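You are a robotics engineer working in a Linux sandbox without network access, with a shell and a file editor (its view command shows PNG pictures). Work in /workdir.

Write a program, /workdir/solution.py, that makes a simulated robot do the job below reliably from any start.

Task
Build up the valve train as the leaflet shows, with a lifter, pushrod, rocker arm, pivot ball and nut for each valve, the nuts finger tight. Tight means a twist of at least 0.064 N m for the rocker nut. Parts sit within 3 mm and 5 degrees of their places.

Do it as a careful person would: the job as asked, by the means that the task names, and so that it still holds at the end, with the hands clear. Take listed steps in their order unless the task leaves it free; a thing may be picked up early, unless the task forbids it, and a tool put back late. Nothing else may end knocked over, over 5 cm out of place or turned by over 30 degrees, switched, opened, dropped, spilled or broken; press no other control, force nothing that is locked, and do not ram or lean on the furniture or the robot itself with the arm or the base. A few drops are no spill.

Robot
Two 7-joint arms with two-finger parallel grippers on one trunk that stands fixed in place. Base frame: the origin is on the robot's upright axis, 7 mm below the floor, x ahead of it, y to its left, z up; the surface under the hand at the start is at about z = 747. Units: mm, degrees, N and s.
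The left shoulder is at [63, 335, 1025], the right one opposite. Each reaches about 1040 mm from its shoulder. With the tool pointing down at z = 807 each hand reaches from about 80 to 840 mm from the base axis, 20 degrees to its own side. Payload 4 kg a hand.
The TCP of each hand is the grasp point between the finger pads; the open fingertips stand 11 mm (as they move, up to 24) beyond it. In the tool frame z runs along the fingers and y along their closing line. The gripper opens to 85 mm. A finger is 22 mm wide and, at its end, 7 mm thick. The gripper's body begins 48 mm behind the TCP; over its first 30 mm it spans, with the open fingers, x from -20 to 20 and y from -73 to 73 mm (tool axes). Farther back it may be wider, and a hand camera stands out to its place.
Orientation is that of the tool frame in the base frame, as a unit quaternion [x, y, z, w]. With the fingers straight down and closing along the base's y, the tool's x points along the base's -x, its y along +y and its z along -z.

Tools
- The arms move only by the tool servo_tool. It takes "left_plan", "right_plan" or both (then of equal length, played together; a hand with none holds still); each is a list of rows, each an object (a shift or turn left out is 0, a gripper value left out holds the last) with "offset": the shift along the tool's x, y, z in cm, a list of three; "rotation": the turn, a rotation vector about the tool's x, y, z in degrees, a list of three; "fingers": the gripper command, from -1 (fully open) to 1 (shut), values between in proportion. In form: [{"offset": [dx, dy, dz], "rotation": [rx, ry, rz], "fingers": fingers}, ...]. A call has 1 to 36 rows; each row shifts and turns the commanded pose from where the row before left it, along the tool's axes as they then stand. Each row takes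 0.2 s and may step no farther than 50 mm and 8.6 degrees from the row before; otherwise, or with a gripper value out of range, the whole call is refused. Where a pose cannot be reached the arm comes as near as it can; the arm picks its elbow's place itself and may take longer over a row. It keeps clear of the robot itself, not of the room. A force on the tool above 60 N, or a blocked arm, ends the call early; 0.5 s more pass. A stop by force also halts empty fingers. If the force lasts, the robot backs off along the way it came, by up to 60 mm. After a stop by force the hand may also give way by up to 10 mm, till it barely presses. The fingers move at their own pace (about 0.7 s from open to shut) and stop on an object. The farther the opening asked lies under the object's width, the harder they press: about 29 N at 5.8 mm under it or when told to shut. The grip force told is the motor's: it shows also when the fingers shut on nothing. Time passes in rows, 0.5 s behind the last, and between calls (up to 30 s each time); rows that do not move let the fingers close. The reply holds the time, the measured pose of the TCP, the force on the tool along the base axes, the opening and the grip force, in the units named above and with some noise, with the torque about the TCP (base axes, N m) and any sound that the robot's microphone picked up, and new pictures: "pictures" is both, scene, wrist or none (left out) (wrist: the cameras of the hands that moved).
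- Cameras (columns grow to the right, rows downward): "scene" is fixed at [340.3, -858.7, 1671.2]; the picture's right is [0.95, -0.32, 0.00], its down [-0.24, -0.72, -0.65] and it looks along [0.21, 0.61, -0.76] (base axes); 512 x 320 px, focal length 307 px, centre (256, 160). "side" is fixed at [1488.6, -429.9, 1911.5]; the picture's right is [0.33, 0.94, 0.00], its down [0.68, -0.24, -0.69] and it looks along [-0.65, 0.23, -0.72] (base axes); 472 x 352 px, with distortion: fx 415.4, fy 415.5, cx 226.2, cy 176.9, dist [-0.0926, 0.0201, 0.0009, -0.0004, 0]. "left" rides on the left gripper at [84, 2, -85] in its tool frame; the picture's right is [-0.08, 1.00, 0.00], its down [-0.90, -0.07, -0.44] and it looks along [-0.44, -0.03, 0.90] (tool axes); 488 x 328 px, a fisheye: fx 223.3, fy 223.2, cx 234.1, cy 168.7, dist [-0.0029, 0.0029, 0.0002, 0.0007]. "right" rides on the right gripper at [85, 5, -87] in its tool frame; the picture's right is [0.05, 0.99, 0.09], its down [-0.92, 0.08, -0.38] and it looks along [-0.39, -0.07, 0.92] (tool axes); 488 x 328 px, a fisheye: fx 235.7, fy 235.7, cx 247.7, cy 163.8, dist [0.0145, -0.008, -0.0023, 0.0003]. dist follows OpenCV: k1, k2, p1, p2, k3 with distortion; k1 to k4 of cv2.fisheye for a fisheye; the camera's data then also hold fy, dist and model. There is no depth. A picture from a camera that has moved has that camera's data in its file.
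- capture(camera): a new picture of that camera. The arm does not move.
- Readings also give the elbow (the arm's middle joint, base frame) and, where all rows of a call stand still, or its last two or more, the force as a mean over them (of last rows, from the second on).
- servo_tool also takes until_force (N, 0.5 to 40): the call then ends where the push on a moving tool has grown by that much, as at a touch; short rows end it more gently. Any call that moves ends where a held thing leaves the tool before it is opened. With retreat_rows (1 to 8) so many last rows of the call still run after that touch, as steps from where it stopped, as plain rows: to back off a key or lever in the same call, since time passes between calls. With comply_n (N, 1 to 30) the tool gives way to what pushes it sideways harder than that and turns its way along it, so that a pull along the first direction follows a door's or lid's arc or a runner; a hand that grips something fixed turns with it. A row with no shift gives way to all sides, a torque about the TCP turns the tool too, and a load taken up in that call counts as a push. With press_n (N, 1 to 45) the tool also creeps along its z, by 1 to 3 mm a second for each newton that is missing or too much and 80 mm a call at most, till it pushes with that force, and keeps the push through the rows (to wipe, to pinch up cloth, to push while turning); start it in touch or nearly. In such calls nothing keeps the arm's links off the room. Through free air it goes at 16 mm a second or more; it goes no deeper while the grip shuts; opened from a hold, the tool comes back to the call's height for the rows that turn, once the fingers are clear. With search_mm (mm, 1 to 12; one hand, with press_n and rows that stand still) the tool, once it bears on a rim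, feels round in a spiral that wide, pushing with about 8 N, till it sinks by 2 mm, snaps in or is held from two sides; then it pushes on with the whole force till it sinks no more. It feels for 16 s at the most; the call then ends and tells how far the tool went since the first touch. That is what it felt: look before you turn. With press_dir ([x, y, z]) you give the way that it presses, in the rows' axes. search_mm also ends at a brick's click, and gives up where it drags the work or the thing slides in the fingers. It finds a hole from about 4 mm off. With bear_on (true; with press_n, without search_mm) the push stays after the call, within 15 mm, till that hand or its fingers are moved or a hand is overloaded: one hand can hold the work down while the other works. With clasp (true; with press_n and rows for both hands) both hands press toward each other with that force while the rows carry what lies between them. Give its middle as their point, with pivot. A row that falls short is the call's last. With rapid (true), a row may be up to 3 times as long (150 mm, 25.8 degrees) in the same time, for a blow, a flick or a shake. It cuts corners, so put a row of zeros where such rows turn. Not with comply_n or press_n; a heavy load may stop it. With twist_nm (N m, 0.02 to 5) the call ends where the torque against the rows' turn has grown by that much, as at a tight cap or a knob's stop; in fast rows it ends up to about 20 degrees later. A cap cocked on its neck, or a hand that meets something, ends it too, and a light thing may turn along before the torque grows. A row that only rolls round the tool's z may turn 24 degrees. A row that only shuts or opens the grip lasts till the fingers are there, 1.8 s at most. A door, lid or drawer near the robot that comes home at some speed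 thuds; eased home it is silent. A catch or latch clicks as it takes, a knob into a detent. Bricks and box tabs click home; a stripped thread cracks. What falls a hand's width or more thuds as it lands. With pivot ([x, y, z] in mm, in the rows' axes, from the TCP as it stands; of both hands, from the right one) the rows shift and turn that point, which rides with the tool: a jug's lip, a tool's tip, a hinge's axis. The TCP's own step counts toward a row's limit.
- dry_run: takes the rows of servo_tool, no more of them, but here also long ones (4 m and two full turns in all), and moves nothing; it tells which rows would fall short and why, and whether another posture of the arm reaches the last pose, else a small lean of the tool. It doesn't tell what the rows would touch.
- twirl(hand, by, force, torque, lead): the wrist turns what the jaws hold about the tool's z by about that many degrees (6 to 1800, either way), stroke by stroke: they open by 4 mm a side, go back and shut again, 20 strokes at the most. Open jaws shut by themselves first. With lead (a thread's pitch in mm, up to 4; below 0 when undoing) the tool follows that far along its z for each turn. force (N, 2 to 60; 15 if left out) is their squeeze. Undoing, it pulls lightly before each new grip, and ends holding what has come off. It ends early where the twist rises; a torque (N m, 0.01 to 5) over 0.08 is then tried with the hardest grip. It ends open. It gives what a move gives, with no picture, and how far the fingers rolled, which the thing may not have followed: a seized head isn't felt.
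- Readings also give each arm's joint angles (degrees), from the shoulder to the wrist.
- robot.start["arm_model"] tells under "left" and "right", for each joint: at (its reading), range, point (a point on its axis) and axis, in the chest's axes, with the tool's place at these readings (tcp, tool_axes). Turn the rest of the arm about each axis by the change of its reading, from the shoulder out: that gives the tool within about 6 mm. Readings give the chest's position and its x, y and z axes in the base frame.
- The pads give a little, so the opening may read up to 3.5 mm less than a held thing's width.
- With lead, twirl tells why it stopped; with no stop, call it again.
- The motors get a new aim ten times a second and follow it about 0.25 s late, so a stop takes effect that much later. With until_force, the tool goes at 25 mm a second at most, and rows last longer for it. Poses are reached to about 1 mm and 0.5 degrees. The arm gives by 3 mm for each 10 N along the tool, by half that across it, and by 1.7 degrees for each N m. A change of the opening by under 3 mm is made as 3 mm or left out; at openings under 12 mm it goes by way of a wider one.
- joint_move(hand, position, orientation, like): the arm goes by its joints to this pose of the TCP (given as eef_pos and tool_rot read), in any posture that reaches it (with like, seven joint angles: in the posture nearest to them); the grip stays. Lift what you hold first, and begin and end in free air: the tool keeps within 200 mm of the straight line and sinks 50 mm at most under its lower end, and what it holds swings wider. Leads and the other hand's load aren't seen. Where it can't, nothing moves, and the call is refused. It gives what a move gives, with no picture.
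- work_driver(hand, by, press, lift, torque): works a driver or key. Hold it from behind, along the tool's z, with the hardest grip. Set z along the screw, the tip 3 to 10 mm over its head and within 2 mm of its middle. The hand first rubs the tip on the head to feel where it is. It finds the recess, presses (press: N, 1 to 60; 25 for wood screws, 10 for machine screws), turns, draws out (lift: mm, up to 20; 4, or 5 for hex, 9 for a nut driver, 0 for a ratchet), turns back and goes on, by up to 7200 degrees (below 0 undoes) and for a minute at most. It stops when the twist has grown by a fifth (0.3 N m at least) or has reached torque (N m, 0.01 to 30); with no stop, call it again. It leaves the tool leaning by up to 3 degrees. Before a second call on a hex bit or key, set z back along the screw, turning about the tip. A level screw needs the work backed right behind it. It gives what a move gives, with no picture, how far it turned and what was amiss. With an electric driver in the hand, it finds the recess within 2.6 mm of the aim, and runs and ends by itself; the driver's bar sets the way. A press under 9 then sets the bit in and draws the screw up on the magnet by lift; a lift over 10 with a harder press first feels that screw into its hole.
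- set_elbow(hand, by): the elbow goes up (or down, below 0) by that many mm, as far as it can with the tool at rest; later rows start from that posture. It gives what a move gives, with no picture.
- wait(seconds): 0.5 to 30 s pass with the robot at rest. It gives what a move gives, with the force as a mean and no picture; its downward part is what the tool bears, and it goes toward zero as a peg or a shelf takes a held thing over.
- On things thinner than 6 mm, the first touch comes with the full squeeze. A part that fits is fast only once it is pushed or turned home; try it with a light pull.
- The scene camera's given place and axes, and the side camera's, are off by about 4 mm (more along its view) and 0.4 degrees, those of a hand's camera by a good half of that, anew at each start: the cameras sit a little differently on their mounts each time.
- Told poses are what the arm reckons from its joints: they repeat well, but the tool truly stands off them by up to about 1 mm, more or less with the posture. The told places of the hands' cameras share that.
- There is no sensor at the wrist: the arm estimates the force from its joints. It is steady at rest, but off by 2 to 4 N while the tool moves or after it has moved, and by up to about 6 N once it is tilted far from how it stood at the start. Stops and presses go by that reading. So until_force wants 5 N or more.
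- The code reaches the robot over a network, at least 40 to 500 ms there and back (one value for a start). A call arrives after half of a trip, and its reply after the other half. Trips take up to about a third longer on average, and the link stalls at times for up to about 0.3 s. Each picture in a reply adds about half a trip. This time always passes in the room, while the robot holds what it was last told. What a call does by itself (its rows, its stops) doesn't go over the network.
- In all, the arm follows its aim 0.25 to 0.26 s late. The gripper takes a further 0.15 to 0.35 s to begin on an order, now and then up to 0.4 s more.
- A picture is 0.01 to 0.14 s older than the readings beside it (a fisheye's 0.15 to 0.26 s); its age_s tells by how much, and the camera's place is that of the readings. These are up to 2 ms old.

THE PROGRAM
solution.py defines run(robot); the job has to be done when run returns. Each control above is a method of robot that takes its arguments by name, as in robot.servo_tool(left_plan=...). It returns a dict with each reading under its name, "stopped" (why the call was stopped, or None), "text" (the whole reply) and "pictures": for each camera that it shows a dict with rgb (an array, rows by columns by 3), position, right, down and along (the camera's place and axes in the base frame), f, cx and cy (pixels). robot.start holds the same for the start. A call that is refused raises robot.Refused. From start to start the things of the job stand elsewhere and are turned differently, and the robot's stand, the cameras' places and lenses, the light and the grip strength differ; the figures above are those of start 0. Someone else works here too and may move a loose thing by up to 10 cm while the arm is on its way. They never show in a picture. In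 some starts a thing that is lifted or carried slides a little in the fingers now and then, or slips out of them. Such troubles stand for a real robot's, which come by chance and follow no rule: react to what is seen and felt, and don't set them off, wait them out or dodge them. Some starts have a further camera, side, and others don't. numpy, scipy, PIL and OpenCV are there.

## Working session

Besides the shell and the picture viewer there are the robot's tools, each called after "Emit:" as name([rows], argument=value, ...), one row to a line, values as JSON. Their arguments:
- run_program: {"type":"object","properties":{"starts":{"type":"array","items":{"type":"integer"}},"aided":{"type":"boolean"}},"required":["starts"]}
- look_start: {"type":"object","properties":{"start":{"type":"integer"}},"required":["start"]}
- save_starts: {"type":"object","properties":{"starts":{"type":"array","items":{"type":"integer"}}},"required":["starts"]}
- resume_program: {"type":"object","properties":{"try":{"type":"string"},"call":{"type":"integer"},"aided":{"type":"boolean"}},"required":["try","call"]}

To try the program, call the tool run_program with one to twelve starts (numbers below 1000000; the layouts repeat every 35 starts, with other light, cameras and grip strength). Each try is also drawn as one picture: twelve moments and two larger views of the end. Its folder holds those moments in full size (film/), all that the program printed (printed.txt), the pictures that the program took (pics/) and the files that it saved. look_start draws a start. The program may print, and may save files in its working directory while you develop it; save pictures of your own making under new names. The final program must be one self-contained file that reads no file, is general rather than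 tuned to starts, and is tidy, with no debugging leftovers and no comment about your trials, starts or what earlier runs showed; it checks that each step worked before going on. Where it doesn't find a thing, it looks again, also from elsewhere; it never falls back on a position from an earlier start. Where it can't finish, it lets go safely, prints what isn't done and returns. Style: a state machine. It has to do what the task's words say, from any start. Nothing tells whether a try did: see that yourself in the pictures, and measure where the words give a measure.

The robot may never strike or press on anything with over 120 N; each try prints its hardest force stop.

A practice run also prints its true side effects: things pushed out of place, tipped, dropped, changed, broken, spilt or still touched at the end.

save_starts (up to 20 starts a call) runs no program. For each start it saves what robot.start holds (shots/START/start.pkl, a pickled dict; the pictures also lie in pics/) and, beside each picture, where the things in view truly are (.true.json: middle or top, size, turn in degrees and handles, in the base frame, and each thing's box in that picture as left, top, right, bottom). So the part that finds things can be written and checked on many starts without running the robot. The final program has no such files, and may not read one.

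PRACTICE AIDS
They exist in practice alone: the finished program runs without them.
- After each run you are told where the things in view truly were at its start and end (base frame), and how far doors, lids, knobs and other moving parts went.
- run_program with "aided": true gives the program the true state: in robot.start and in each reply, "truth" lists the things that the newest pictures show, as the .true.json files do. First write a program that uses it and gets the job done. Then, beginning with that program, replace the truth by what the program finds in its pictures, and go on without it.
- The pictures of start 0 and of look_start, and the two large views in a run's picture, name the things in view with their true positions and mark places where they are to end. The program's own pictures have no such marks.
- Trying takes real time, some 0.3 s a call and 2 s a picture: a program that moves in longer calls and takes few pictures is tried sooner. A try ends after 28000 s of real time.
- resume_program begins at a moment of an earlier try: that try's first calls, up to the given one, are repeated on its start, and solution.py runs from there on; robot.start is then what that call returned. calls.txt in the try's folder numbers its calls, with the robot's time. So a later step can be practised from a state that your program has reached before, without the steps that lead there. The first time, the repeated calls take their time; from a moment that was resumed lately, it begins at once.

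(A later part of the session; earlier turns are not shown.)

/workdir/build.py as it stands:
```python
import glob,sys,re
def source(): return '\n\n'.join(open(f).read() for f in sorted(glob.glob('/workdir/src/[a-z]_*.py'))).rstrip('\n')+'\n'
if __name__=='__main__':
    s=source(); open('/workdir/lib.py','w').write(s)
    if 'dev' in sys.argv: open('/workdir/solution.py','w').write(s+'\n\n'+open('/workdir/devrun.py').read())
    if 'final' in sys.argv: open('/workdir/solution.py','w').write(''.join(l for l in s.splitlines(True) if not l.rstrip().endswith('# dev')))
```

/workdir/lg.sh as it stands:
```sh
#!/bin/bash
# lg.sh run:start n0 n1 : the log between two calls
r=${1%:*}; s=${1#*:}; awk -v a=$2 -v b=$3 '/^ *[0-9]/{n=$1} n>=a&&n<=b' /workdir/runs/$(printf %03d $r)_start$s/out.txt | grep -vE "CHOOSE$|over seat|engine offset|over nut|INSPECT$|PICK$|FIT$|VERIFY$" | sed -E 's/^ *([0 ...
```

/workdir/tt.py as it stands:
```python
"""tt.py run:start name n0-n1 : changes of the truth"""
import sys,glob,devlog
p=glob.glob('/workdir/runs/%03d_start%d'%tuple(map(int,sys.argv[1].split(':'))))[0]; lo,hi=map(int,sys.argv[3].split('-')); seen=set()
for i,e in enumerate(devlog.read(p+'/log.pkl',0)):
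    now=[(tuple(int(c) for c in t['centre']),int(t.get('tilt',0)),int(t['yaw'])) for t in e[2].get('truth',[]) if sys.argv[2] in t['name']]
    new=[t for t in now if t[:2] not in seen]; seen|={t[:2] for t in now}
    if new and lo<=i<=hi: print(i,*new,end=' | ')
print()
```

```bash
cd /workdir && cat src/j_steps.py
```

```text
# ---------------------------------------------------------------------------- single steps

TABLE_HEIGHT, THREAD_PITCH, FINGER_TIGHT = 740, 1.5, 0.11


def parked(bench, arm):
    side = np.sign(arm.shoulder[1])
    place = arm.shoulder + 420 * bearing(65 * side)
    return frame((*place[:2], bench.table_z + 400), bearing(65 * side - 90), -Z)


def tour(bench, arm, lap):
    """Pictures of this arm's half of the table; later laps look from nearer and from elsewhere."""
    side = np.sign(arm.shoulder[1])
    ys = (0, 210, 420) if lap == 0 else (10 + 50 * (lap % 2), 190, 330, 470)
    front, back = (-170, 110) if lap == 0 else (-130 - 50 * (lap % 2), 70 + 70 * (lap % 2))
    stops = [((x, side * y, 0), 300 if lap else 410, -Z, -X) for x, row in ((front, ys), (back, ys[::-1])) for y in row]
    stops += [((0, 0, 170), 250, (0.5, -0.4 * side, -1), -side * Y), ((0, 0, 170), 250, (0.2, 0, -1), side * Y)]
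    views = []
    for target, *how in stops:
        with contextlib.suppress(Trouble):
            views.append(bench.look_at(arm, apply(rigid(bench.engine), target), *how))
    return views


def measure_bench(bench, views):
    """Measures the engine, the cameras' mounts and the table from pictures taken with open fingers."""
    for mount in {view.mount for view in views}:
        mount.correct(spot_pads([view for view in views if view.mount is mount]))
    for view in views:
        mask_fingers(view, OPEN)
    engine = calibrate(views, bench.engine, (10, 8, 6, 4, 3, 2, 2, 1.5))
    note("engine", engine[:3, 3], "s%.3f" % scale_of(engine), agreement(views, ENGINE, engine))  # dev
    if agreement(views, ENGINE, engine) < 0.5:
        raise Trouble("the engine does not show clearly")
    bench.engine, bench.table = engine, Table(views, engine)


def take_stock(bench, views, wanted):
    """Notes where the wanted parts lie, and other places worth a look, among them where parts lay before."""
    for view in views:
        view.screens = bench.table.screens
    found = find_parts(views, bench.table, wanted) if wanted else []
    earlier = [replace(part, score=0.6) for part in bench.loose if part.score > SURE]
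    bench.loose, bench.hunches = [], []
    for kind, count in wanted.items():
        parts = sift(of_kind(kind, found + earlier))
        bench.loose += parts[:count]
        bench.hunches += parts[count:count + 5]
    note("found", [(p.kind.name[:3], round(p.score, 2)) for p in found if p.score < 0.7], len(found))  # dev


def close_views(bench, arm, place):
    """Two near pictures of a place, from either side of the line to the engine."""
    local = apply(inverse(bench.engine), place)
    inward = unit((apply(bench.engine, np.clip(local, *np.transpose(BLOCK))) - place) * (1, 1, 0) + 1e-3 * X)
    aside = np.cross(Z, inward)
    aside *= np.sign(aside @ (place - arm.pose[:3, 3]))
    return [bench.look_at(arm, place, 185, 0.33 * (inward + way * aside) - Z) for way in (1, -1)]


def ends_told_apart(bench, arm, part, views):
    """The lifter or pivot ball with its top at the right end; in doubt it is looked at from the ends that show."""
    top_shows, axis = cup_shows if part.kind is LIFTER else broad_face_shows, unit(part.pose[:3, 2])
    for end in 1, -1:
        if end * axis[2] > -0.3 and (abs(top_shows(views, part)) < 0.6 or abs(axis[2]) < 0.3):
            with contextlib.suppress(NoWay):
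                views = [*views, bench.look_at(arm, part.centre, 175, -end * axis - 0.9 * Z)]
    note("ends", "%.2f" % top_shows(views, part), len(views), shot=(views[-1], part), shot2=(views[-2], part))  # dev
    if top_shows(views, part) > -0.05:
        return part
    return replace(settled(bench.table, firm_up(views, part.flipped)), score=part.score)


def search(bench, views, kind, place, radius, count=1):
    """The parts of a kind that near pictures show about a place."""
    cells = bench.table.cells(2.5)
    cells = cells[np.linalg.norm((cells - place)[:, :2], axis=1) < radius]
    fixed = find_in_fixtures(views, bench.table, cells, [kind])
    lying = find_lying([view.halved() for view in views], bench.table, cells, {kind: count}, fixed)
    lying = [polished(views, bench.table, part) for part in lying]
    return sift(settled(bench.table, part) for part in fixed + [p for p in lying if not out_of_place(bench.table, p, 2)])


def seen_again(view, part):
    """The part as one more picture shows it, shifted and turned on its ground."""
    offsets = box(np.arange(-5, 5.1, 0.7), np.arange(-5, 5.1, 0.7), (0,))
    scores = likeness([view], part.kind, part.pose, offsets) - 0.02 * np.linalg.norm(offsets, axis=1)
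    near = Part(part.kind, shift(offsets[scores.argmax()]) @ part.pose)
    return refine([view], near, (2, 1.5), (1, 1, 0.01, 0.01, 0.01, 3))


def seen_in_hand(view, held, upset):
    """The held part, slid and swivelled between the pads if a picture clearly shows it so.

    A part is likeliest to sag; only one that may have been upset is sought far from how it was taken.
    """
    def swivelled(angle):
        return turn_about(17 * Z, angle * Y) @ held.pose

    play, travel = (1.0, 0) if held.kind is PUSHROD else (2.5, 7.2)
    slides = box(np.arange(-travel, travel + 0.1, 0.6), (0,), np.arange(-travel, travel + 0.1, 0.9))
    swivels = np.arange(-90, 90.1, play) if upset else np.arange(-15, 15.1, play / 2)
    moves = slides @ view.tool[:3, :3].T
    scores = np.array([likeness([view], held.kind, view.tool @ swivelled(angle), moves) for angle in swivels])
    change = np.hypot(np.linalg.norm(moves * np.where(moves * Z < 0, 0.45, 1), axis=1), 0.8 * swivels[:, None] / play)
    doubt = 0.13 * np.minimum(change, change ** 2)
    i, j = np.unravel_index((scores - (0.5 * np.tanh(2 * doubt) if upset else doubt)).argmax(), scores.shape)
    note("in hand", slides[j, ::2], swivels[i], "%.2f" % scores[i, j])  # dev
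    if scores[i, j] < 0.18 and not upset:
        raise Trouble(f"the {held.kind.name} does not show in the fingers as it was taken")
    return Part(held.kind, shift(slides[j]) @ swivelled(swivels[i]), scores[i, j]) if scores[i, j] > 0.6 else held


def engine_offset(bench, view, held=None):
    """How this one picture shows the engine shifted, which is the arm's own error in this posture."""
    def sights(values):
        return [(view, ENGINE, inverse(view.pose) @ shift(values) @ bench.engine)]

    view.screens = [(part.kind.shape, part.pose) for part in bench.fitted.values()]
    view.screens += [(held.kind.shape, view.tool @ held.pose)] if held else []
    offset = align(sights, np.zeros(3), (0.7, 0.7, 0.4), (3, 2, 2))
    note("engine offset", offset)  # dev
    return shift(offset)


def grips_width(arm, width):
    return 0.85 * width - 3.5 < arm.gap < 1.16 * width + 1.5


def check_grip(arm, width):
    if not grips_width(arm, width):
        raise Trouble(f"the fingers stand {arm.gap:.0f} mm apart on a part {width:.0f} mm wide")


@contextlib.contextmanager
def retreating(arm, pose, gap):
    """Should the step go wrong, sets the fingers to this gap and draws the tool back to this pose."""
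    try:
        yield
    except Trouble:
        with contextlib.suppress(Trouble):
            arm.open_to(gap)
            arm.move(pose, step=10)
        raise


def aim(bench, plan):
    """Goes over the planned part, and gives the plan as a last look corrects it."""
    arm, part = plan.arm, plan.part
    arm.open_to(plan.opening)
    bench.travel(arm, [plan.over()])
    view = bench.look(arm)
    seen = seen_again(view, part)
    note("hover", seen.centre - part.centre, "%.2f" % seen.score, shot=(view, seen))  # dev
    bench.fingerprints += list(fingertips(plan.tool, np.array(plan.opening)))
    if seen.score < DOUBTFUL:
        if plan.push is not None:
            return plan
        raise Trouble(f"the {part.kind.name} is no longer where it was")
    steepness = 0 if part.bottom < part.centre[2] - 50 else unit(view.eye - part.centre)[2] ** 2
    slant = unit((view.eye - part.centre) * (1, 1, 0))
    moved = seen.centre - part.centre
    moved = shift(moved - (1 - steepness) * (moved @ slant) * slant)
    return replace(plan, part=Part(part.kind, moved @ part.pose), tool=moved @ plan.tool)


def reach_down(bench, plan):
    """Lowers the fingers to the planned pose, setting its height by touch if it is near the ground, and gives it."""
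    arm, tool, drop, lower = plan.arm, plan.tool, bench.drop(plan.tool, plan.opening), 0.0
    arm.move(plan.over(0.8))
    blocked = arm.feel(plan.over(0.12), 5, 8)
    if drop < 3 and not blocked:
        arm.settle(shift(3 * Z) @ tool)
        if arm.feel(shift(-(drop + 4) * Z) @ tool):
            lower = tool[2, 3] - drop - arm.pose[2, 3]
    note("touch", "%.1f %.1f" % (drop, lower), blocked)  # dev
    if blocked or lower < -3:
        raise Trouble(f"the fingers met something above the {plan.part.kind.name}")
    tool = shift(-lower * Z) @ tool
    arm.settle(tool)
    return tool


def take(bench, plan):
    """Goes down to the planned part and shuts the fingers on it."""
    arm = plan.arm
    with retreating(arm, plan.over(), plan.opening):
        tool = reach_down(bench, plan)
        error = (inverse(arm.pose) @ tool)[:3, 3] * (1, 0, 1)
        arm.open_to(0)
        note("gap %.1f of %.1f" % (arm.gap, plan.width), arm.reading("contact_force"))  # dev
        check_grip(arm, plan.width)
    arm.held = Part(plan.part.kind, shift(error) @ plan.held.pose)


def lift(bench, plan):
    """Lifts the part just taken off the ground or out of its sleeve."""
    arm, axis = plan.arm, plan.part.pose[:3, 2]
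    if plan.part.kind is not PUSHROD:
        arm.move(shift(10 * Z) @ arm.pose, step=10)
    elif abs(axis[2]) > 0.8:
        arm.move(shift(42 * axis * np.sign(axis[2])) @ arm.pose, step=10)
    else:
        arm.move(arm.drawn_in(shift(150 * Z) @ arm.pose), step=10)
        view = bench.look(arm)
        check_grip(arm, plan.width)
        arm.held = seen_in_hand(view, arm.held, True)
        note("lifted", shot=(view, Part(arm.held.kind, view.tool @ arm.held.pose)))  # dev


def push_aside(bench, plan):
    """Sets the shut fingers behind the planned part and pushes it along the ground."""
    arm = plan.arm
    with retreating(arm, plan.over(), 0):
        tool = reach_down(bench, plan)
    arm.feel(shift(plan.push) @ tool, 4, 10)
    note("pushed", arm.pose[:3, 3] - tool[:3, 3])  # dev
    arm.move(shift(Z - 3 * unit(plan.push)) @ arm.pose, hover_over(arm.pose, 1, PUSH_RISE), step=10)


def low_stops(bench, arm, goal):
    """Tool poses just above the table on the way to a high goal, from which a part would not fall far; best first."""
    sink = Part(arm.held.kind, goal @ arm.held.pose).bottom - bench.table_z - 45
    offsets = np.vstack([polygon(0, 0, -sink, radius, 16) for radius in (90, 130, 170)])
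    poses = np.array([shift(offset) @ goal for offset in offsets])
    before, after, direct = (np.linalg.norm((a - b)[..., :2, 3], axis=-1)
                             for a, b in ((poses, arm.pose), (poses, goal), (goal, arm.pose)))
    useful = (sink > 100) & (before < direct) & (after < direct - 40) & (arm.strain(poses) < 0.9)
    for i in np.argsort(before + 1.5 * after):
        if useful[i] and bench.clearance(arm, poses[i], arm.hand)[0] >= TRAVEL_MARGIN - 1:
            yield poses[i]


def bring(bench, arm, valve, width, upset):
    """Brings the held part over its seat, and gives the tool's poses for putting it there."""
    stations = on_valve(bench.engine, valve, FITTINGS[arm.held.kind].stations)
    options = itertools.islice(seatings(bench, arm, arm.held, width, [valve], 1.0), 5)
    goals = [stations[0] @ spin @ inverse(arm.held.pose) for _, _, spin in options]
    for stop in itertools.islice(low_stops(bench, arm, goals[0]) if goals else (), 3):
        if bench.route(arm, stop):
            bench.travel(arm, [stop])
            break
    stations = stations @ inverse(stations[0]) @ bench.travel(arm, goals) @ arm.held.pose
    view = bench.look(arm)
    check_grip(arm, width)
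    arm.held = seen_in_hand(view, arm.held, upset)
    if arm.held.kind is BALL and broad_face_shows([view], Part(BALL, view.tool @ arm.held.pose)) < -0.35:
        arm.held = arm.held.flipped
    offset = engine_offset(bench, view, arm.held)
    note("over seat", shot=(view, Part(arm.held.kind, view.tool @ arm.held.pose), offset @ bench.engine))  # dev
    tools = offset @ stations @ inverse(arm.held.pose)
    if np.linalg.norm(rotation_between(arm.pose, tools[0])) > 10:
        raise Trouble(f"the {arm.held.kind.name} has turned in the fingers")
    arm.settle(tools[0])
    return tools


def slip_on(arm, goal, beyond, leeway):
    """Lowers the held part into its bore or over its stud, feeling round if it bears too soon."""
    def height():
        return arm.pose[2, 3] - goal[2, 3]

    arm.feel(goal, 1.5)
    note("lowered", arm.pose[:3, 3] - goal[:3, 3], arm.reading("contact_force"))  # dev
    for width in 3, 5:
        if height() > leeway:
            arm.follow([], rest=3, press_n=7, search_mm=width, press_dir=list(-arm.pose[2, :3]))
            note("searched", arm.pose[:3, 3] - goal[:3, 3], arm.reading("contact_force"), str(arm.link.readings["stopped"])[30:70])  # dev
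    if height() > leeway:
        raise Trouble(f"the {arm.held.kind.name} does not go down")
    if height() > beyond + 3:
        arm.feel(shift(-height() * Z) @ arm.pose, 1.5, 8)


def stand_in_cup(arm, above, upright, leaning):
    """Feels the pushrod's foot into the lifter's cup and leans the rod into its guide."""
    for aside in 0, 7, -7, 14, -14:
        error = shift(aside * bearing(heading(above[:3, 1]) + 90))
        if aside:
            arm.move(shift((above - arm.pose)[2, 3] * Z) @ arm.pose, error @ above, step=8)
        touched = arm.feel(error @ shift(-10 * Z) @ upright, 1.5)
        height = arm.pose[2, 3] - upright[2, 3]
        note("foot", touched, arm.pose[:3, 3] - upright[:3, 3], arm.reading("contact_force"))  # dev
        if touched and (-2.5 if aside else -5) < height < 5:
            arm.move(shift(Z) @ arm.pose, shift(height * Z) @ leaning, step=4)
            return
    raise Trouble("the pushrod's foot missed the lifter's cup")


def back_off(bench, arm):
    """Draws the hand up or back, whichever leaves more room."""
    ways = [arm.drawn_in(pose) for pose in (shift(30 * Z) @ arm.pose, arm.pose @ shift(0, 0, -30))]
    rooms = [bench.clearance(arm, glide(arm.pose, way, 8)[1:], hand_balls(round(arm.gap))).min() for way in ways]
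    arm.move(ways[np.minimum(rooms, 3).argmax()], step=10)


def let_go(arm, width):
    """Opens the fingers; gives the part as it was last held."""
    part = Part(arm.held.kind, arm.pose @ arm.held.pose, SURE)
    arm.open_to(width + 10)
    arm.held = None
    return part


def fit(bench, arm, valve, width, upset):
    """Puts the held part in its place, and gives it as it was last held."""
    kind = arm.held.kind
    tools = bring(bench, arm, valve, width, upset)
    with retreating(arm, tools[0], 0):
        if kind is PUSHROD:
            stand_in_cup(arm, *tools)
        else:
            beyond, leeway = {LIFTER: (0, 19), ROCKER: (3, 11), BALL: (0, 3), NUT: (4, 7.5)}[kind]
            slip_on(arm, shift(-beyond * Z) @ tools[1], beyond, leeway)
    return let_go(arm, width)


def seated(bench, kind, valve):
    """A part as it sits once it has been put on."""
    ways = FITTINGS[kind]
    return Part(kind, on_valve(bench.engine, valve, ways.stations[-1] if kind is NUT else ways.seat), SURE)


def seat_views(bench, arm, part):
    """Slanting pictures of a part on the engine, each taken only when it is asked for."""
    for side in 0.3, -0.3:
        with contextlib.suppress(Trouble):
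            yield bench.look_at(arm, part.centre, 200, rigid(bench.engine)[:3, :3] @ (0.6, side, -1))


def seen_in_place(view, part):
    """Whether the picture shows the part just where it should be."""
    turns = spins(24)[:4] if part.kind is NUT else spins(1)
    fits = [refine([view], Part(part.kind, part.pose @ spin), (3, 2), (1, 1, 1, 1, 1, 3)) for spin in turns]
    seen = best_first(fits)[0]
    note("seated", "%.2f" % seen.score, seen.centre - part.centre, rotation_between(part.pose, seen.pose), shot=(view, part))  # dev
    right_way_up = part.kind is not LIFTER or cup_shows([view], seen) > 0.05
    return right_way_up and seen.score > 0.42 and np.linalg.norm(seen.centre - part.centre) < 4


def free_spots(bench, arm, taker):
    """Tool poses that set the held part down on bare table within easy reach of the taker, best first."""
    spots_ = bench.table.cells(30, 70)
    around = np.vstack([polygon(0, 0, 22, 25, 6), polygon(0, 0, 22, 55, 12), polygon(0, 0, 90, 90, 16)])
    room = bench.room((spots_[:, None] + around).reshape(-1, 3), np.full(len(spots_) * len(around), 20.0))
    spots_ = spots_[(room.reshape(len(spots_), -1).min(1) > 0) & (spots_[:, 2] < bench.table_z + 1)]
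    tool = resting_turn(arm.held)[0]
    lying = Part(arm.held.kind, tool @ arm.held.pose)
    fingers = hand_balls(round(arm.gap + 10))
    lowest = min(lying.bottom, (apply(tool, fingers[:, :3])[:, 2] - fingers[:, 3]).min())
    turns = spins(12) @ shift(*-lying.centre[:2], 6 - lowest) @ tool
    tools = np.array([shift(spot) @ turns for spot in spots_]).reshape(-1, 4, 4)
    probes = np.array([turn(180 * Y) @ turn(35 * bearing(way)) for way in range(0, 360, 90)])
    awkward = [np.minimum(*(taker.strain(shift(spot + 30 * Z) @ probes @ spin) for spin in spins(2))).mean()
               for spot in spots_]
    strain = arm.strain(tools)
    costs = np.linalg.norm(tools[:, :3, 3] - arm.pose[:3, 3], axis=1) + 400 * np.repeat(awkward, 12) + 100 * strain
    costs += 0.5 * np.abs(arm.postures(tools)[2] - arm.joints).max(1)
    for i in np.argsort(costs):
        if strain[i] < 0.9 and bench.clearance(arm, tools[i], fingers)[0] > 5:
            yield tools[i]


def set_down(bench, arm, taker):
    """Lays the held part on the table, as nearly the right way up as the hand allows."""
    above = bench.travel(arm, free_spots(bench, arm, taker))
    arm.feel(shift(-16 * Z) @ above)
    arm.move(shift(0.7 * Z) @ arm.pose)
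    return let_go(arm, arm.gap + 4)


def nut_grips(arm, nut):
    """Tool poses from which this arm can turn the nut, each with its cost, best first."""
    grip = frame(nut.centre + 3 * Z, nut.pose[:3, 0], -Z) @ spins(6)
    hinge = bearing(heading(nut.centre - arm.shoulder) - 90)
    leans = np.repeat(np.arange(9), len(grip))
    grips = np.concatenate([turn_about(grip[0, :3, 3], lean * hinge) @ grip for lean in range(9)]) @ shift(-17 * Z)
    strain, rolls = arm.strain(grips @ shift(-20 * Z)), np.abs(arm.postures(grips)[2][:, 6])
    costs = 20 * strain + 4 * leans + 0.1 * rolls
    return [(costs[i], grips[i]) for i in np.argsort(costs) if strain[i] < 1.05 and rolls[i] < 60]


def run_down(bench, arm, grip):
    """Turns a nut down its stud from this tool pose, and tells whether it came finger tight."""
    scale = scale_of(bench.engine)
    arm.open_to(30 * scale)
    bench.travel(arm, [grip @ shift(-22 * Z)])
    grip = engine_offset(bench, arm.look()) @ grip
    above = grip @ shift(-20 * Z)
    arm.settle(above)
    with retreating(arm, above, 30 * scale):
        if arm.feel(grip, 4, 8):
            raise Trouble("the fingers met something on their way round the nut")
        arm.settle(grip)
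        for _ in range(6):
            reply = arm.link.call("twirl", hand=arm.side, by=720, lead=THREAD_PITCH * scale, torque=FINGER_TIGHT)
            note("twirl", reply["fingers rolled"], arm.pose[:3, 3] - grip[:3, 3], arm.joints.round(), reply["stopped"])  # dev
            if reply["stopped"]:
                break
    arm.move(shift((above - arm.pose)[:3, 3]) @ arm.pose, step=10)
    return "torque asked for" in str(reply["stopped"])


def feel_top(arm, seat):
    """How far the shut fingers feel the top of a nut above where it is when the nut is on this seat."""
    def proud():
        return apply(arm.pose, tip_reach(0) * Z)[2] - apply(seat, NUT.shape.high)[2]

    arm.open_to(0)
    above = arm.pose
    arm.feel(above @ shift((proud() + 7) * Z))
    height = proud()
    note("nut top", "%.1f" % height)  # dev
    arm.move(above, step=10)
    return height
```

```bash
cd /workdir && ./lg.sh 26:32 300 790 170 | head -150; cat sh.py | head -40
```

```text
300 lowered [-0.2 0.2 0.4] [-0.9 3.2 -1.7]
303 seated 1.32 [-0.4 -0.3 -0.4] [ 0.2 -0.1 0.1]
312 inspect pushrod [574.7 347.7 828.4] 1.31 [(([-0.2, -0.2, 0. ]), 1.51)]
312 plan l c0 p+0 r-0 w8 o16 v0
317 hover [ 0.1 0.2 -0. ] 0.86
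319 touch 121.9 0.0 False
321 gap 7.9 of 7.9 [-0.3 4.1 -0.7]
FIT: the left hand fell short: stopped (left hand): the held thing left the tool; the commanded pose is now the measured one
324 RECOVER
327 SURVEY
383 blot 13 [ 463.1 -181.4 748. ]
383 found [('pus', 0.57), ('pus', 0.56), ('pus', 0.52), ('roc', 0.51), ('pus', 0.5), ('piv', 0.5), ('pus', 0.48), ('pus', 0.47), ('piv', 0.39), ('pus', 0.38), ('pus', 0.3
383 RECOUNT
386 seated -0.09 [-0.2 0.4 0.1] [ 0.6 0.1 -0.7]
388 seated -0.06 [-0.1 -0.2 -0.1] [ 0.1 -0.1 -0.2]
390 seated 0.03 [-0.1 0.2 0. ] [-0.2 -0.1 0.3]
393 seated -0.06 [ 0. 0.1 -0.1] [-0. -0. 0.]
396 seated -0.00 [0.1 0. 0.1] [-0.5 -0.2 0.7]
399 seated -0.03 [0.1 0.1 0.1] [ 0.5 -0.1 -0.7]
402 seated -0.10 [ 0. -0.1 -0.1] [ 0.3 -0. -0.4]
405 seated -0.11 [-0.2 -0.1 -0.2] [ 0.2 -0.2 -0.3]
412 inspect pushrod [567.8 297. 828.4] 0.98 [(([-0. , 0.6, 0. ]), 1.5)]
412 plan l c0 p+0 r0 w8 o16 v0
418 hover [-3. -0.7 -0. ] 0.76
420 touch 121.9 0.0 False
423 gap 7.6 of 7.9 [-0.9 3. 0.5]
431 in hand [0. 0.] 0.5 0.57
434 foot True [ 0.6 -0.5 -1.4] [-1.1 3.1 -1.4]
438 seated 0.81 [ 0.2 -0.3 -0. ] [-0.2 -0.1 0.3]
447 inspect pushrod [561. 247. 828.4] 0.98 [(([-0. , 0.6, 0. ]), 1.33)]
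447 plan l c2 p+0 r0 w8 o16 v1
453 hover [-3.3 0. 0. ] 0.82
455 touch 121.9 0.0 False
457 gap 7.9 of 7.9 [-1.1 1.4 -1.4]
465 in hand [0. 0.] 0.5 0.71
468 foot True [ 0.3 -0.8 -1.2] [-0.1 4.4 -0.6]
472 seated 0.82 [ 0.5 -0.5 -0. ] [-0. -0.2 0. ]
480 inspect pushrod [553.7 197.7 828.4] 1.05 [(([ 0.4, -0. , 0. ]), 1.31)]
480 plan l c2 p-5 r0 w8 o16 v2
486 hover [-4.4 -0.3 0. ] 0.81
488 touch 120.9 0.0 False
490 gap 7.6 of 7.9 [-0.1 4.3 -1.3]
498 in hand [0. 0.] 1.0 0.63
501 foot True [ 1.2 0.4 -0.9] [ 1.4 1.7 -0.6]
505 seated 0.75 [0.3 0.2 0. ] [-0.1 -0.2 0.1]
516 inspect pushrod [419.4 -63.9 770.1] 0.57 [(([-14.1, 15.2, 23.9]), 0.67), (([-16.8, 32.7, 27.8]), 0.63)]
516 plan r c7 p+30 r0 w8 o16 v3
523 hover [ 4.7 -0.2 -0. ] 0.22
PICK: the pushrod is no longer where it was
523 RECOVER
529 inspect pushrod [405.4 -48.7 794. ] 0.67 [(([ 3.9, 20.2, 2.4]), 0.54), (([ 6.3, -10.6, -6.6]), 0.37)]
529 wide [(([392. , 15.6, 827.8]), 0.58), (([412.3, -66.8, 782.4]), 0.48), (([ 426.1, -179.3, 764.5]), 0.43), (([402.7, -37.4, 834.3]), 0.22)]
543 inspect pushrod [407.9 50.4 781.3] 0.56 [(([-15. , 13.3, 26.3]), 0.73)]
543 plan l c6 p+20 r-0 w8 o16 v3
548 hover [-0.2 -0.2 0. ] 0.08
PICK: the pushrod is no longer where it was
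548 RECOVER
555 inspect pushrod [393. 63.7 807.6] 0.73 [(([ -0.1, -41.3, 12.3]), 0.53), (([ 12.6, -42.7, 30.3]), 0.16)]
555 wide [(([433.5, 171.6, 761.3]), 0.65), (([378.1, 38.9, 858.1]), 0.58), (([387.7, 35.7, 828.7]), 0.57), (([399.6, -8.5, 814.1]), 0.56), (([391.8, 25.7, 817.6]), 0.55),
555 SURVEY
612 blot 13 [438.5 182. 748. ]
612 blot 13 [464.4 225.6 758. ]
612 blot 12 [ 462.3 -181.5 748. ]
612 found [('pus', 0.59), ('roc', 0.52), ('pus', 0.52), ('pus', 0.5), ('pus', 0.5), ('pus', 0.5), ('piv', 0.5), ('piv', 0.5), ('piv', 0.5), ('pus', 0.47), ('pus', 0.43), 
612 RECOUNT
615 seated 0.68 [-0.1 -0. -0.2] [-0.2 -0.2 0.3]
617 seated 0.64 [ 0.1 -0.5 -0.3] [ 0. -0.2 -0.1]
619 seated 0.66 [ 0.1 -0.2 -0.1] [-0.1 -0.1 0.1]
621 seated -0.11 [-0.1 0. -0.2] [-0.2 -0.2 0.2]
623 seated -0.05 [-0.2 -0. -0.2] [-0. -0.1 0. ]
630 inspect pushrod [562.3 245.2 828.2] 0.59 []
630 wide [(([432.9, 171.8, 761.3]), 0.63), (([490.2, 143.7, 790.2]), 0.58), (([520. , 172.4, 784. ]), 0.36), (([539.2, 173.9, 823.6]), 0.36), (([511.9, 156.6, 769. ]), 0.
640 inspect pushrod [415.1 -54.6 784.1] 0.52 [(([-9.3, 8.9, 15.3]), 0.63), (([-6.5, 4.7, 9.1]), 0.55)]
640 plan r c10 p+30 r0 w8 o16 v3
647 hover [4.6 1.4 0. ] 0.21
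PICK: the pushrod is no longer where it was
647 RECOVER
653 inspect pushrod [405.8 -45.8 799.4] 0.63 [(([ 7. , -7.5, -9.8]), 0.48), (([ 2.5, -26.2, 12. ]), 0.44)]
653 wide [(([ 441.5, -145.9, 817.6]), 0.81), (([487.6, -98.9, 861.6]), 0.81), (([394.4, 32.8, 816.9]), 0.52), (([412.7, -53.3, 789.7]), 0.48), (([ 414.3, -163.9, 785.5]),
660 inspect pushrod [ 441.5 -145.9 817.6] 0.81 []
660 wide [(([417.5, -60.6, 777. ]), 0.55), (([ 491.1, -115.2, 760.7]), 0.44), (([ 500.8, -141.5, 822.5]), 0.44), (([ 442. , -230.2, 762.7]), 0.38), (([ 501.8, -123. , 773
667 inspect pushrod [487.6 -98.9 861.6] 0.81 []
667 wide [(([419.3, -58.7, 799.1]), 0.74), (([418.1, -60.7, 782.5]), 0.66), (([ 437.5, -223.6, 779.9]), 0.37), (([ 479.3, -117.7, 769.6]), 0.37)]
673 inspect pushrod [419.3 -58.7 799.1] 0.74 [(([-9.3, 26.6, 1.3]), 0.54), (([-5.3, 20.6, -8.1]), 0.54)]
673 wide [(([415. , -45.9, 782.2]), 0.57), (([ 506.5, -131.3, 817.7]), 0.48), (([ 435.9, -140.4, 835.2]), 0.41)]
684 inspect pushrod [464.4 225.6 761.9] 0.50 [(([-30.9, -53.4, -0.2]), 0.55), (([-19. , -74.5, 34.6]), 0.45)]
684 wide [(([433.5, 172.2, 761.7]), 0.55), (([542.1, 201. , 815.7]), 0.54), (([445.6, 152.7, 796.7]), 0.5), (([556.3, 248.5, 828.3]), 0.45), (([495.6, 194.3, 823.8]), 0.3
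690 inspect pushrod [438.5 182. 761.9] 0.50 [(([ -5. , -10.1, -0.1]), 0.74), (([ 2.6, -33.3, 94.1]), 0.36)]
690 plan l c105 p-25 r15 w8 o16 v3
694 hover [-0.4 0.7 0. ] 0.53
699 touch -1.3 0.2 False
702 gap 7.2 of 7.9 [2. 3.8 2.4]
PICK: the left hand fell short: stopped in row 3 (left hand): the held thing left the tool; the commanded pose is now the measured one
703 RECOVER
706 SURVEY
777 blot 25 [ 468.6 -179.5 748. ]
777 found [('piv', 0.66), ('pus', 0.64), ('pus', 0.52), ('pus', 0.51), ('pus', 0.5), ('piv', 0.5), ('pus', 0.46), ('pus', 0.46), ('roc', 0.43), ('pus', 0.42), ('pus', 0.4
777 RECOUNT
780 seated 0.71 [ 0.2 -0.3 -0.2] [-0.3 -0.2 0.4]
782 seated 0.70 [ 0.2 -0.5 -0.1] [-0.1 -0. 0.1]
784 seated 0.60 [ 0. -0.3 -0.2] [-0.2 -0.2 0.2]
786 seated -0.13 [-0.1 -0.2 -0.2] [-0.1 -0.1 0.1]
788 seated -0.06 [-0.3 0. -0.2] [-0. -0.1 0. ]
"""sh.py run:start[,..] tagregex [kindregex] [n0-n1] [size] [cols] : crops of logged shots"""
from dv import *
import re
a=sys.argv[1:]+[None]*6; ims=[]; size=int(a[4] or 200); lo,hi=map(int,(a[3] or '0-9999').split('-'))
for x in a[0].split(','):
    for r in records(rp(x)):
        if 'pic' in r and re.search(a[1],r['tag']) and re.search(a[2] or '',KINDS[r['part'][0]].name) and lo<=r['n']<=hi:
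            v=view_of(r); p=unpk(r['part']); mm=(p.kind.shape.high.max()*1.1+22)*float(os.environ.get('Z',1))
            items=[] if os.environ.get('RAW') else [(p.kind.shape,p.pose)]+([(ENGINE,r['engine'],(0,0,255))] if r['engine'] is not None else [])
            ims.append(label(draw(v,items,centre=p.centre,half=int(mm*230/np.linalg.norm(v.eye-p.centre)),size=size),'%s %s %d'%(x.split(':')[1],r['tag'][:6],r['n'])))
cv2.imwrite('v/a.png',mont(ims,int(a[5] or min(len(ims),1600//size)))); print(len(ims))
```

```bash
cd /workdir && cat src/g_finding.py
```

```text
# ---------------------------------------------------------------------------- finding parts

SURE, LIKELY, DOUBTFUL = 0.7, 0.5, 0.33


def best_first(parts):
    return sorted(parts, key=lambda part: -part.score)


def of_kind(kind, parts):
    return [part for part in parts if part.kind is kind]


def evidence(view, kind, pose, offsets):
    """How well the edges and the finish of a part fit the picture at each offset, and how much that counts.

    Bright steel only looks its own colour where it mirrors the ceiling.
    """
    eye = apply(inverse(pose), view.eye)
    points, tangents = kind.shape.outline(eye)
    if not len(points):
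        return np.zeros((3, len(offsets)))
    along = np.subtract(*view.project(apply(pose, [points + tangents, points])))
    length = np.linalg.norm(along, axis=1) + 1e-6
    across = np.float32([along[:, 1] ** 2 - along[:, 0] ** 2, -2 * along.prod(1)] / length ** 2)
    points = apply(pose, points)
    grain, shown = view.sample(view.project(points, offsets), view.grain)
    if len(offsets) == 1:
        shown &= view.unscreened(points + offsets)
    fit = (grain[..., 0] * across[0] + grain[..., 1] * across[1]) * shown
    lengthwise = length * (0.5 + 0.45 * unit(across @ length) @ across)
    edges = [fit @ share / (shown @ share + 0.3) for share in (lengthwise, length - lengthwise)]
    edges = np.average(np.sort(edges, axis=0), axis=0, weights=(1, 3) if kind is PUSHROD else (13, 7))
    marks, normals, finishes = apply(pose, kind.spots[:, :3]), kind.spots[:, 3:6], kind.spots[:, 6:]
    squareness = normals @ unit(eye)
    mirrored = (2 * squareness[:, None] * normals - unit(eye)) @ rigid(pose)[:3, :3].T
    facing = np.where(normals.any(1), ramp(squareness, 0.6, 0.9), 1)
    shiny = (finishes @ STEEL > 0) & (facing > 0)
    facing[shiny] *= ramp(mirrored[shiny, 2], 0.1, 0.5)
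    if np.ptp(offsets, axis=0).max() < 15:
        facing[shiny] *= view.unscreened(*(marks[shiny] + offsets.mean(0) + far * mirrored[shiny] for far in (2, 300)))
    found, clear = view.sample(view.project(marks, offsets), view.finishes)
    finish = (np.minimum(np.einsum("ijk,jk->ij", found, finishes), 1) * clear @ facing + 0.2) / (clear @ facing + 0.5)
    return edges, finish, shown.mean(1) ** 3 * (330 / np.linalg.norm(eye)) ** 2 * 330 * length.mean() / view.focal[0]


def likeness(views, kind, pose, offsets=np.zeros((1, 3)), open_to=1.0):
    """How much the views look like this part at each offset, from about 0 to 1."""
    edges, finish, weights = np.moveaxis([evidence(view, kind, pose, offsets) for view in views], 1, 0)
    weights = weights * open_to
    weights /= weights.sum(0) + 0.08
    return (edges * weights).sum(0) * (0.3 + 0.7 * (finish * weights).sum(0)) / kind.clarity


def best_views(views, points, count):
    """The nearest views that show the points."""
    def merit(view):
        shown = view.sample(view.project(points))[1]
        shown[shown] = view.unscreened(points[shown])
        return shown.mean() / np.linalg.norm(view.eye - points.mean(0)) ** 2

    rated = sorted(((merit(view), i) for i, view in enumerate(views)), reverse=True)
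    return [views[i] for value, i in rated[:count] if value > 0]


def refine(views, part, reaches, leeway=(5, 5, 3, 8, 8, 20)):
    """The part, moved onto its edges in the pictures."""
    def place(values):
        return shift(values[:3]) @ turn_about(part.centre, values[3:]) @ part.pose

    def sights(values):
        pose = place(values)
        return [(view, part.kind.shape, camera @ pose) for view, camera in zip(views, cameras)]

    cameras = [inverse(view.pose) for view in views]
    pose = place(align(sights, np.zeros(6), leeway, reaches))
    return Part(part.kind, pose, likeness(views, part.kind, pose)[0])


def marked_cells(views, table, cells, height, images):
    """The cells over which, at this height, most of the nearer views show a mark in their images."""
    total, weights = 0, 1e-3
    points, to_engine = cells + height * Z, inverse(table.engine)
    for view, image in zip(views, images):
        values, shown = view.sample(view.project(points), image)
        shown[shown] = ~ENGINE_BULK.hides(apply(to_engine, points[shown]), apply(to_engine, view.eye))
        weight = shown * (300 / np.linalg.norm(points - view.eye, axis=-1)) ** 4
        total, weights = total + weight * np.minimum(values, 1), weights + weight
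    return cells[total > 0.76 * weights]


def promising(views, table, cells, kind, rest):
    """The cells over which edges of unlike direction meet or, for the middle of a pushrod, something black shows."""
    if kind is not PUSHROD:
        return marked_cells(views, table, cells, 8, [4 * view.bustle for view in views])
    images = [cv2.dilate(1.5 * view.finishes @ BLACK, np.ones((5, 5))) for view in views]
    return marked_cells(views, table, cells, -Part(kind, rest).bottom, images)


def guesses(views, table, cells, kind, turns):
    """The best places for a part that lies in one of these turns on one of these cells, best first."""
    found = []
    tiles = np.unique(cells[:, :2] // 90, axis=0, return_inverse=True)[1].ravel()
    for tile in np.unique(tiles):
        places = cells[tiles == tile]
        middle = places.mean(0)
        near = best_views(views, places[::5] + 10 * Z, 3)
        open_to = np.array([view.unscreened(places + 20 * Z) for view in near]) + 0.2
        for rest in turns if near else ():
            pose = rest @ scaled(scale_of(table.engine))
            pose = shift(middle - apply(pose, kind.shape.corners)[:, 2].min() * Z) @ pose
            scores = likeness(near, kind, pose, places - middle, open_to)
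            found += [Part(kind, shift(places[i] - middle) @ pose, scores[i])
                      for i in np.argsort(-scores)[:12] if scores[i] > 0.15]
    return best_first(found)


def firm_up(views, guess):
    """The best fit of a part near a guess."""
    def best_among(part, offsets, costs):
        scores = likeness(views, part.kind, part.pose, offsets) - costs
        return refine(views, Part(part.kind, shift(offsets[scores.argmax()]) @ part.pose), (2, 1.5, 1.5))

    views = best_views(views, guess.core + 5 * Z, 6)
    if not views:
        return Part(guess.kind, guess.pose)
    around = box((-2.4, -1.2, 0, 1.2, 2.4), (-2.4, -1.2, 0, 1.2, 2.4), (-4, 0, 4))
    part = best_among(guess, around, 0.01 * np.abs(around[:, 2]))
    if part.kind is PUSHROD and not part.upright:
        part = best_among(part, np.arange(-25, 25)[:, None] * part.pose[:3, 2], 0)
    return part


def sunk(table, part):
    """How deep the part lies in the ground; negative if it floats."""
    skin = apply(part.pose, np.vstack([part.kind.shape.corners, part.kind.shape.edges[:, :3]]))
    return (table.ground(skin + 1.5 * unit(part.centre - skin)) - skin)[:, 2].max()


def polished(views, table, part):
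    """The best fit of the part as it is, end for end, upside down, or propped on something."""
    def merit(fit):
        explained = sum(len(fit.kind.shape.outline(apply(inverse(fit.pose), view.eye))[0]) for view in views)
        return (fit.score + 0.04 * bool(flips) * fit.pose[2, 2] - 0.03 * max(sunk(table, fit) - 2, 0)) * explained ** 0.4

    def propped(tilt):
        tilted = Part(part.kind, turn_about(part.centre, tilt) @ part.pose)
        return firm_up(views, Part(part.kind, shift(max(sunk(table, tilted), 0) * Z) @ tilted.pose))

    flips = {LIFTER: [(0, Y)], BALL: [(0, Y)], ROCKER: [(0, X), *itertools.product((0, -5.6), (Y, Z))]}.get(part.kind, [])
    flips = [turn_about(x * X, 180 * axis) for x, axis in flips]
    for _ in range(3):
        part = max((firm_up(views, Part(part.kind, part.pose @ flip)) for flip in (np.eye(4), *flips)), key=merit)
        other = max(map(propped, polygon(0, 0, 0, 70 / part.kind.shape.high.max() ** 0.5, 8)), key=merit)
        if merit(other) < 1.05 * merit(part):
            break
        part = other
    return part


def cup_shows(views, lifter):
    """How clearly the views show a lifter's top as the dark cup and its foot as bright; negative for the reverse."""
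    total = 0
    for view, end in itertools.product(views, (1, -1)):
        points = apply(lifter.pose, polygon(0, 0, end * LIFTER.shape.high[2], 3.5, 8))
        tones, shown = view.sample(view.project(points), view.tones)
        darkness = view.mount.wood[2] - tones[:, 2] - 0.83
        squareness = ramp(end * unit(lifter.pose[:3, 2]) @ unit(view.eye - points[0]), 0.25, 0.6)
        total += squareness * end * (darkness * shown * view.unscreened(points)).mean()
    return total


def broad_face_shows(views, ball):
    """How clearly the views show a pivot ball's top as a broad ring and its foot as a narrow one; negative if reversed."""
    total, around = 0, polygon(0, 0, 0, 1, 16)
    offsets = box(np.arange(-5, 5.1, 0.4), np.arange(-5, 5.1, 0.4), (0,)) @ ball.pose[:3, :3].T
    for view in views:
        squareness = unit(ball.pose[:3, 2]) @ unit(view.eye - ball.centre)
        face = np.sign(squareness) * BALL.shape.high * Z
        rings = np.vstack([face + radius * around for radius in (3.8, 6.6, 8.8, 11)])
        colours, shown = view.sample(view.project(apply(ball.pose, rings), offsets))
        bore, inner, _, _ = np.split(colours.mean(2), 4, axis=1)
        contrast = (inner - bore).mean(1) - inner.std(1)
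        best = contrast.argmax()
        _, narrow, broad = np.median(np.linalg.norm(np.diff(np.split(colours[best], 4), axis=0), axis=2), axis=1)
        weight = ramp(abs(squareness), 0.5, 0.8) * ramp(contrast[best], 5, 20) * shown[best].mean()
        total += np.sign(squareness) * weight * (broad - narrow) / (broad + narrow + 10)
    return total


def settled(table, part):
    """The part, set square on the ground if it is seen to lie nearly so."""
    pose = part.pose
    if part.kind in (LIFTER, PUSHROD, BALL):
        pose = frame(part.centre, np.cross(Z, pose[:3, 2] + 1e-6 * X), pose[:3, 2]) @ scaled(scale_of(pose))
    ups = np.vstack([Z, -Z, polygon(0, 0, 0, 1, 6 if part.kind is NUT else 4)]) @ rigid(pose)[:3, :3].T
    up = ups[ups[:, 2].argmax()]
    if angle_between(up, Z) < 120 / part.kind.shape.high.max() - 1.5:
        pose = turn_about(part.centre, angle_between(up, Z) * unit(np.cross(up, Z))) @ pose
    depth = sunk(table, Part(part.kind, pose))
    return Part(part.kind, shift(depth * (depth > -3) * Z) @ pose, part.score - 0.05 * max(depth - 3, 0))


def out_of_place(table, part, depth):
    """Whether the part would lie inside the engine, or is one of the bolt heads, which look like pivot balls."""
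    at_bolt = np.linalg.norm((apply(table.engine, BOLTS) - part.centre)[:, :2], axis=1).min() < 10
    return (at_bolt and part.kind is BALL) or distance_from(ENGINE, table.engine, part.core + 2 * Z, 1).min() < -depth


def sift(parts):
    """The best of these parts that do not take up one another's room."""
    kept = []
    for part in best_first(parts):
        if not any(part.overlaps(other) for other in kept):
            kept.append(part)
    return kept


def find_kind(views, table, cells, kind, turns, count, known):
    """Parts of one kind; each place gets a few tries before the next is looked at."""
    found, tries = [], {}
    for guess in guesses(views, table, cells, kind, turns):
        place = next((other for other in tries if guess.overlaps(other)), guess)
        if tries.get(place, 0) >= 3 or any(guess.overlaps(other) for other in known if other.score > 0.85):
            continue
        if out_of_place(table, guess, 3.5):
            continue
        if place is guess and len(tries) >= count:
            break
        tries[place] = tries.get(place, 0) + 1
        found.append(firm_up(views, guess))
    return [part for part in found if not out_of_place(table, part, 2)]


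def rod_in_sleeve(views, table, foot):
    """The best fit of a pushrod that leans any way in or against a sleeve, where little evidence is needed."""
    def leaning(lean):
        pose = shift(foot) @ turn(lean) @ scaled(scale_of(table.engine)) @ shift(PUSHROD.shape.high * Z)
        scores = likeness(views, PUSHROD, pose, offsets)
        return Part(PUSHROD, shift(offsets[scores.argmax()]) @ pose, scores.max())

    views = best_views(views, foot + box((0,), (0,), (50, 90, 130)), 5) or views
    offsets = box(np.arange(-12, 13, 1.5), np.arange(-12, 13, 1.5), (0,))
    leans = np.vstack([0 * Z, *(polygon(0, 0, 0, 2.5 * step, 6 * step) for step in (1, 2, 3))])
    rods = [refine(views, rod, (3, 2, 1.5), (2, 2, 0.01, 3, 3, 0.01)) for rod in best_first(map(leaning, leans))[:5]]
    rod = best_first(rods)[0]
    return replace(rod, score=1.6 * rod.score)


def ball_at_bolt(views, table, bolt):
    """The best fit of a pivot ball at this bolt; only a hunch unless it shows higher than the bolt's washer."""
    ball = Part(BALL, table.engine @ shift(bolt + BALL.shape.high * Z))
    views, offsets = best_views(views, ball.core, 6) or views, box(range(-12, 13), range(-12, 13), (0,))
    raised, flush = (likeness(views, BALL, ball.pose, offsets - depth * Z) for depth in (0, 8))
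    lead = raised.max() - flush.max()
    return Part(BALL, shift(offsets[raised.argmax()]) @ ball.pose, raised.max() if lead > 0.05 else DOUBTFUL + 0.05 * (1 + lead))


def find_in_fixtures(views, table, cells, wanted):
    """The pushrods that stand in sleeves and the pivot balls that lie at bolts, on these cells."""
    def sought(kind, point):
        return kind in wanted and np.any(np.abs(cells - point).max(1) < 5)

    found = [rod_in_sleeve(views, table, foot) for foot in table.sleeves if sought(PUSHROD, foot)]
    found += [ball_at_bolt(views, table, bolt) for bolt in BOLTS if sought(BALL, apply(table.engine, bolt))]
    return [part for part in found if part.score > DOUBTFUL]


def find_lying(views, table, cells, wanted, known):
    """The other parts on these cells, best first; parts that lie unusually are sought while some are missing."""
    found = list(known)
    for way in range(max(len(kind.rests) for kind in wanted)):
        for kind, count in wanted.items():
            lacking = count - sum(part.kind is kind and part.score > SURE for part in found)
            if lacking > 0 and way < len(kind.rests):
                places = promising(views, table, cells, kind, kind.rests[way][0])
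                for part in found:
                    if part.score > 0.85:
                        places = places[distance_from(part.kind.shape, part.pose, places + 6 * Z, 5) > 3]
                found = sift(found + find_kind(views, table, places, kind, kind.rests[way], lacking + 4, found))
    return [part for part in found if part.score > DOUBTFUL and part not in known]


def blots(views, table, cells, known):
    """The middles of the marks on the bare table and trays that the known parts do not explain."""
    images = [np.minimum(cv2.dilate(1 - view.grounds.sum(2), np.ones((3, 3))), 4 * view.bustle) for view in views]
    cells = marked_cells(views, table, cells[table.plain(cells)], 6, images)
    for part in known:
        cells = cells[distance_from(part.kind.shape, part.pose, cells + 6 * Z, 12) > 10]
    while len(cells):
        apart = np.linalg.norm(cells[:, None] - cells, axis=2)
        apart = apart[(apart < 10).sum(1).argmax()]
        blot, cells = cells[apart < 10], cells[apart > 25]
        if len(blot) < 9:
            return
        for view in best_views(views, blot + 8 * Z, 1):
            if distance_from(*table.clutter, np.linspace(blot[0], view.eye, 40)).min() > 0:
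                note("blot", len(blot), blot.mean(0))  # dev
                yield blot.mean(0)


def find_parts(views, table, wanted):
    """All that may be a wanted part anywhere on the table, best first."""
    cells = table.cells(3.5)
    found = find_in_fixtures(views, table, cells, wanted)
    found = sift(found + find_lying(views, table, cells, wanted, found))
    known = [part for part in found if part.score > LIKELY]
    places = list(itertools.islice(blots(views, table, cells, known), 5))
    for kind, count in wanted.items():
        if sum(part.kind is kind and part.score > SURE for part in known) < count:
            rest = kind.rests[0][0] @ scaled(scale_of(table.engine))
            own = [Part(kind, shift(place) @ rest, LIKELY) for place in places] + of_kind(kind, found)
            found = [part for part in found if part.kind is not kind] + sift(own)
    return best_first(replace(settled(table, part), score=part.score) for part in found)
```

```bash
cd /workdir && RAW=1 python sh.py 26:32 'inspect|hover' pushrod 510-700 260 6; python tt.py 26:32 pushrod 320-790 | cut -c1-200 | head -20; cat dv.py | head -80
```

```text
28
322 ((575, 348, 871), 2, -98) | 323 ((576, 348, 901), 1, -98) | 324 ((433, 172, 762), 91, 150) | 424 ((569, 298, 871), 2, -98) | 425 ((568, 298, 901), 2, -98) | 426 ((574, 298, 1129), 24, -98) | 427 (
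"""dev helpers"""
import pickle,glob,json,time,sys,os
import build; open('/workdir/lib.py','w').write(build.source()+open('/workdir/devrun.py').read())
from lib import *
import lib
from mont import mont
np.set_printoptions(precision=2,suppress=True,linewidth=190)
def start(i): return pickle.load(open(f'/workdir/shots/{i}/start.pkl','rb'))
def draw(view,items,s=2,g=.7,centre=None,half=None,size=None):
    im=view.rgb[...,::-1]; o=np.zeros(2)
    im=im*(0.6+0.4*view.clear[...,None]).astype(np.float32)
    if centre is not None:
        c=np.round(view.project(np.array(centre,float))); o=c-half; s=size/(2*half)
        im=cv2.warpAffine(im,np.array([[1,0,-o[0]],[0,1,-o[1]]]),(2*half,2*half))
    im=cv2.resize(im,None,fx=s,fy=s,interpolation=cv2.INTER_CUBIC); im=(255*(np.clip(im,0,255)/255.)**g).astype(np.uint8).copy()
    for k,it in enumerate(items):
        shape,pose=it[:2]; col=it[2] if len(it)>2 else (0,255,0)
        p=shape.outline(apply(inverse(pose),view.pose[:3,3]))[0] if hasattr(shape,'outline') else shape
        for uv in view.project(apply(pose,p)):
            q=(uv-o+.5)*s-.5
            if np.abs(q).max()<1e4: cv2.circle(im,(int(round(q[0])),int(round(q[1]))),1,col,-1)
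    return im
def label(im,t): cv2.putText(im,str(t),(3,14),0,.45,(0,0,0),3); cv2.putText(im,str(t),(3,14),0,.45,(0,255,255),1); return im
def truth(i):
    seen={}
    for f in glob.glob(f'/workdir/shots/{i}/pics/*.true.json'):
        d=json.load(open(f)); d=d if isinstance(d,list) else d.get('things',d)
        for t in d: seen[(t['name'],tuple(t['centre']))]=t
    return list(seen.values())
import devlog
def tool_pose(d,h):
    T=shift(d[h+'_eef_pos']);T[:3,:3]=Rotation.from_quat(d[h+'_tool_rot']).as_matrix();return T
def load_views(path,n=None):
    L=devlog.read(path+'/log.pkl'); M={h:Mount() for h in('left','right')}; V=[]; last={}
    for i,(name,a,r,_) in enumerate(L):
        last.update(r)
        for h,p in r.get('pictures',{}).items():
            if h in M and (n is None or len(V)<n):
                v=View(p,M[h],tool_pose(last,h)); v.side=h; v.call=i; v.gap=last[h+'_finger_gap']
                if i==0: M[h].correct(spot_pads([v]))
                mask_fingers(v,round(v.gap)); V.append(v)
    return L,M,V
SURV={int(p.split('start')[1]):p for p in sorted(glob.glob('/workdir/runs/01[2-5]_start*'))}
def survey(i):
    """calibrated survey views and engine"""
    f=f'/workdir/cache/s{i}.pkl'
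    if not os.path.exists(f):
        L,M,V=load_views(SURV[i],18)
        E,sc=spot_engine(V[:2]+[View(L[0][2]['pictures']['scene'],Mount())],740)
        for h in M: M[h].correct(spot_pads([v for v in V if v.side==h]))
        for v in V: v.clear=v.lit.copy(); mask_fingers(v,85)
        E=calibrate(V,E,(10,8,6,4,3,2,2,1.5))
        pickle.dump((E,{h:M[h].error for h in M}),open(f,'wb'))
    E,err=pickle.load(open(f,'rb')); L,M,V=load_views(SURV[i],18)
    for h in M: M[h].correct(err[h])
    for v in V: v.clear=v.lit.copy(); mask_fingers(v,85)
    return V,E
def scene(i):
    V,E=survey(i); tb=Table(V,E)
    for v in V: v.screens=tb.screens
    return V,tb
def nearest_truth(T,p):
    c=[t for t in T if p.kind.name in t['name']]
    if not c: return None,99
    t=min(c,key=lambda t:np.linalg.norm(p.centre-t['centre'])); return t,np.linalg.norm(p.centre-t['centre'])
def crop(V,p,size=128,k=0,mm=None,over=True,g=.8):
    vs=best_views(V,p.core+5*Z,k+1) or V; v=vs[-1]; mm=mm or p.kind.shape.high.max()*1.2+14
    return draw(v,[(p.kind.shape,p.pose)]*over,centre=p.centre,half=int(mm*230/np.linalg.norm(v.eye-p.centre)),size=size,g=g)
class FakeRobot:
    def __init__(s,d): s.start=d
def bench_of(i):
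    V,tb=scene(i); b=Bench(tb.engine); b.table=tb
    P=[settled(tb,Part(KINDS[k],p,s)) for k,p,s in pickle.load(open(f'/workdir/cache/p{i}.pkl','rb'))]
    b.loose=[p for k in KINDS for p in [q for q in P if q.kind is k][:4] if p.score>.48]
    link=Link(FakeRobot(start(i))); return V,b,[Arm(link,s) for s in('left','right')]
def rp(x): return glob.glob('/workdir/runs/%03d_start%d'%tuple(map(int,x.split(':'))))[0]
def view_of(r):
    m=Mount(); m.correct(r['err']); m.wood=r['wood']; v=View(dict(r['pic'],rgb=cv2.imdecode(r['pic']['rgb'],1)),m,r['tool']); v.clear=cv2.imdecode(r['clear'],0); return v
```

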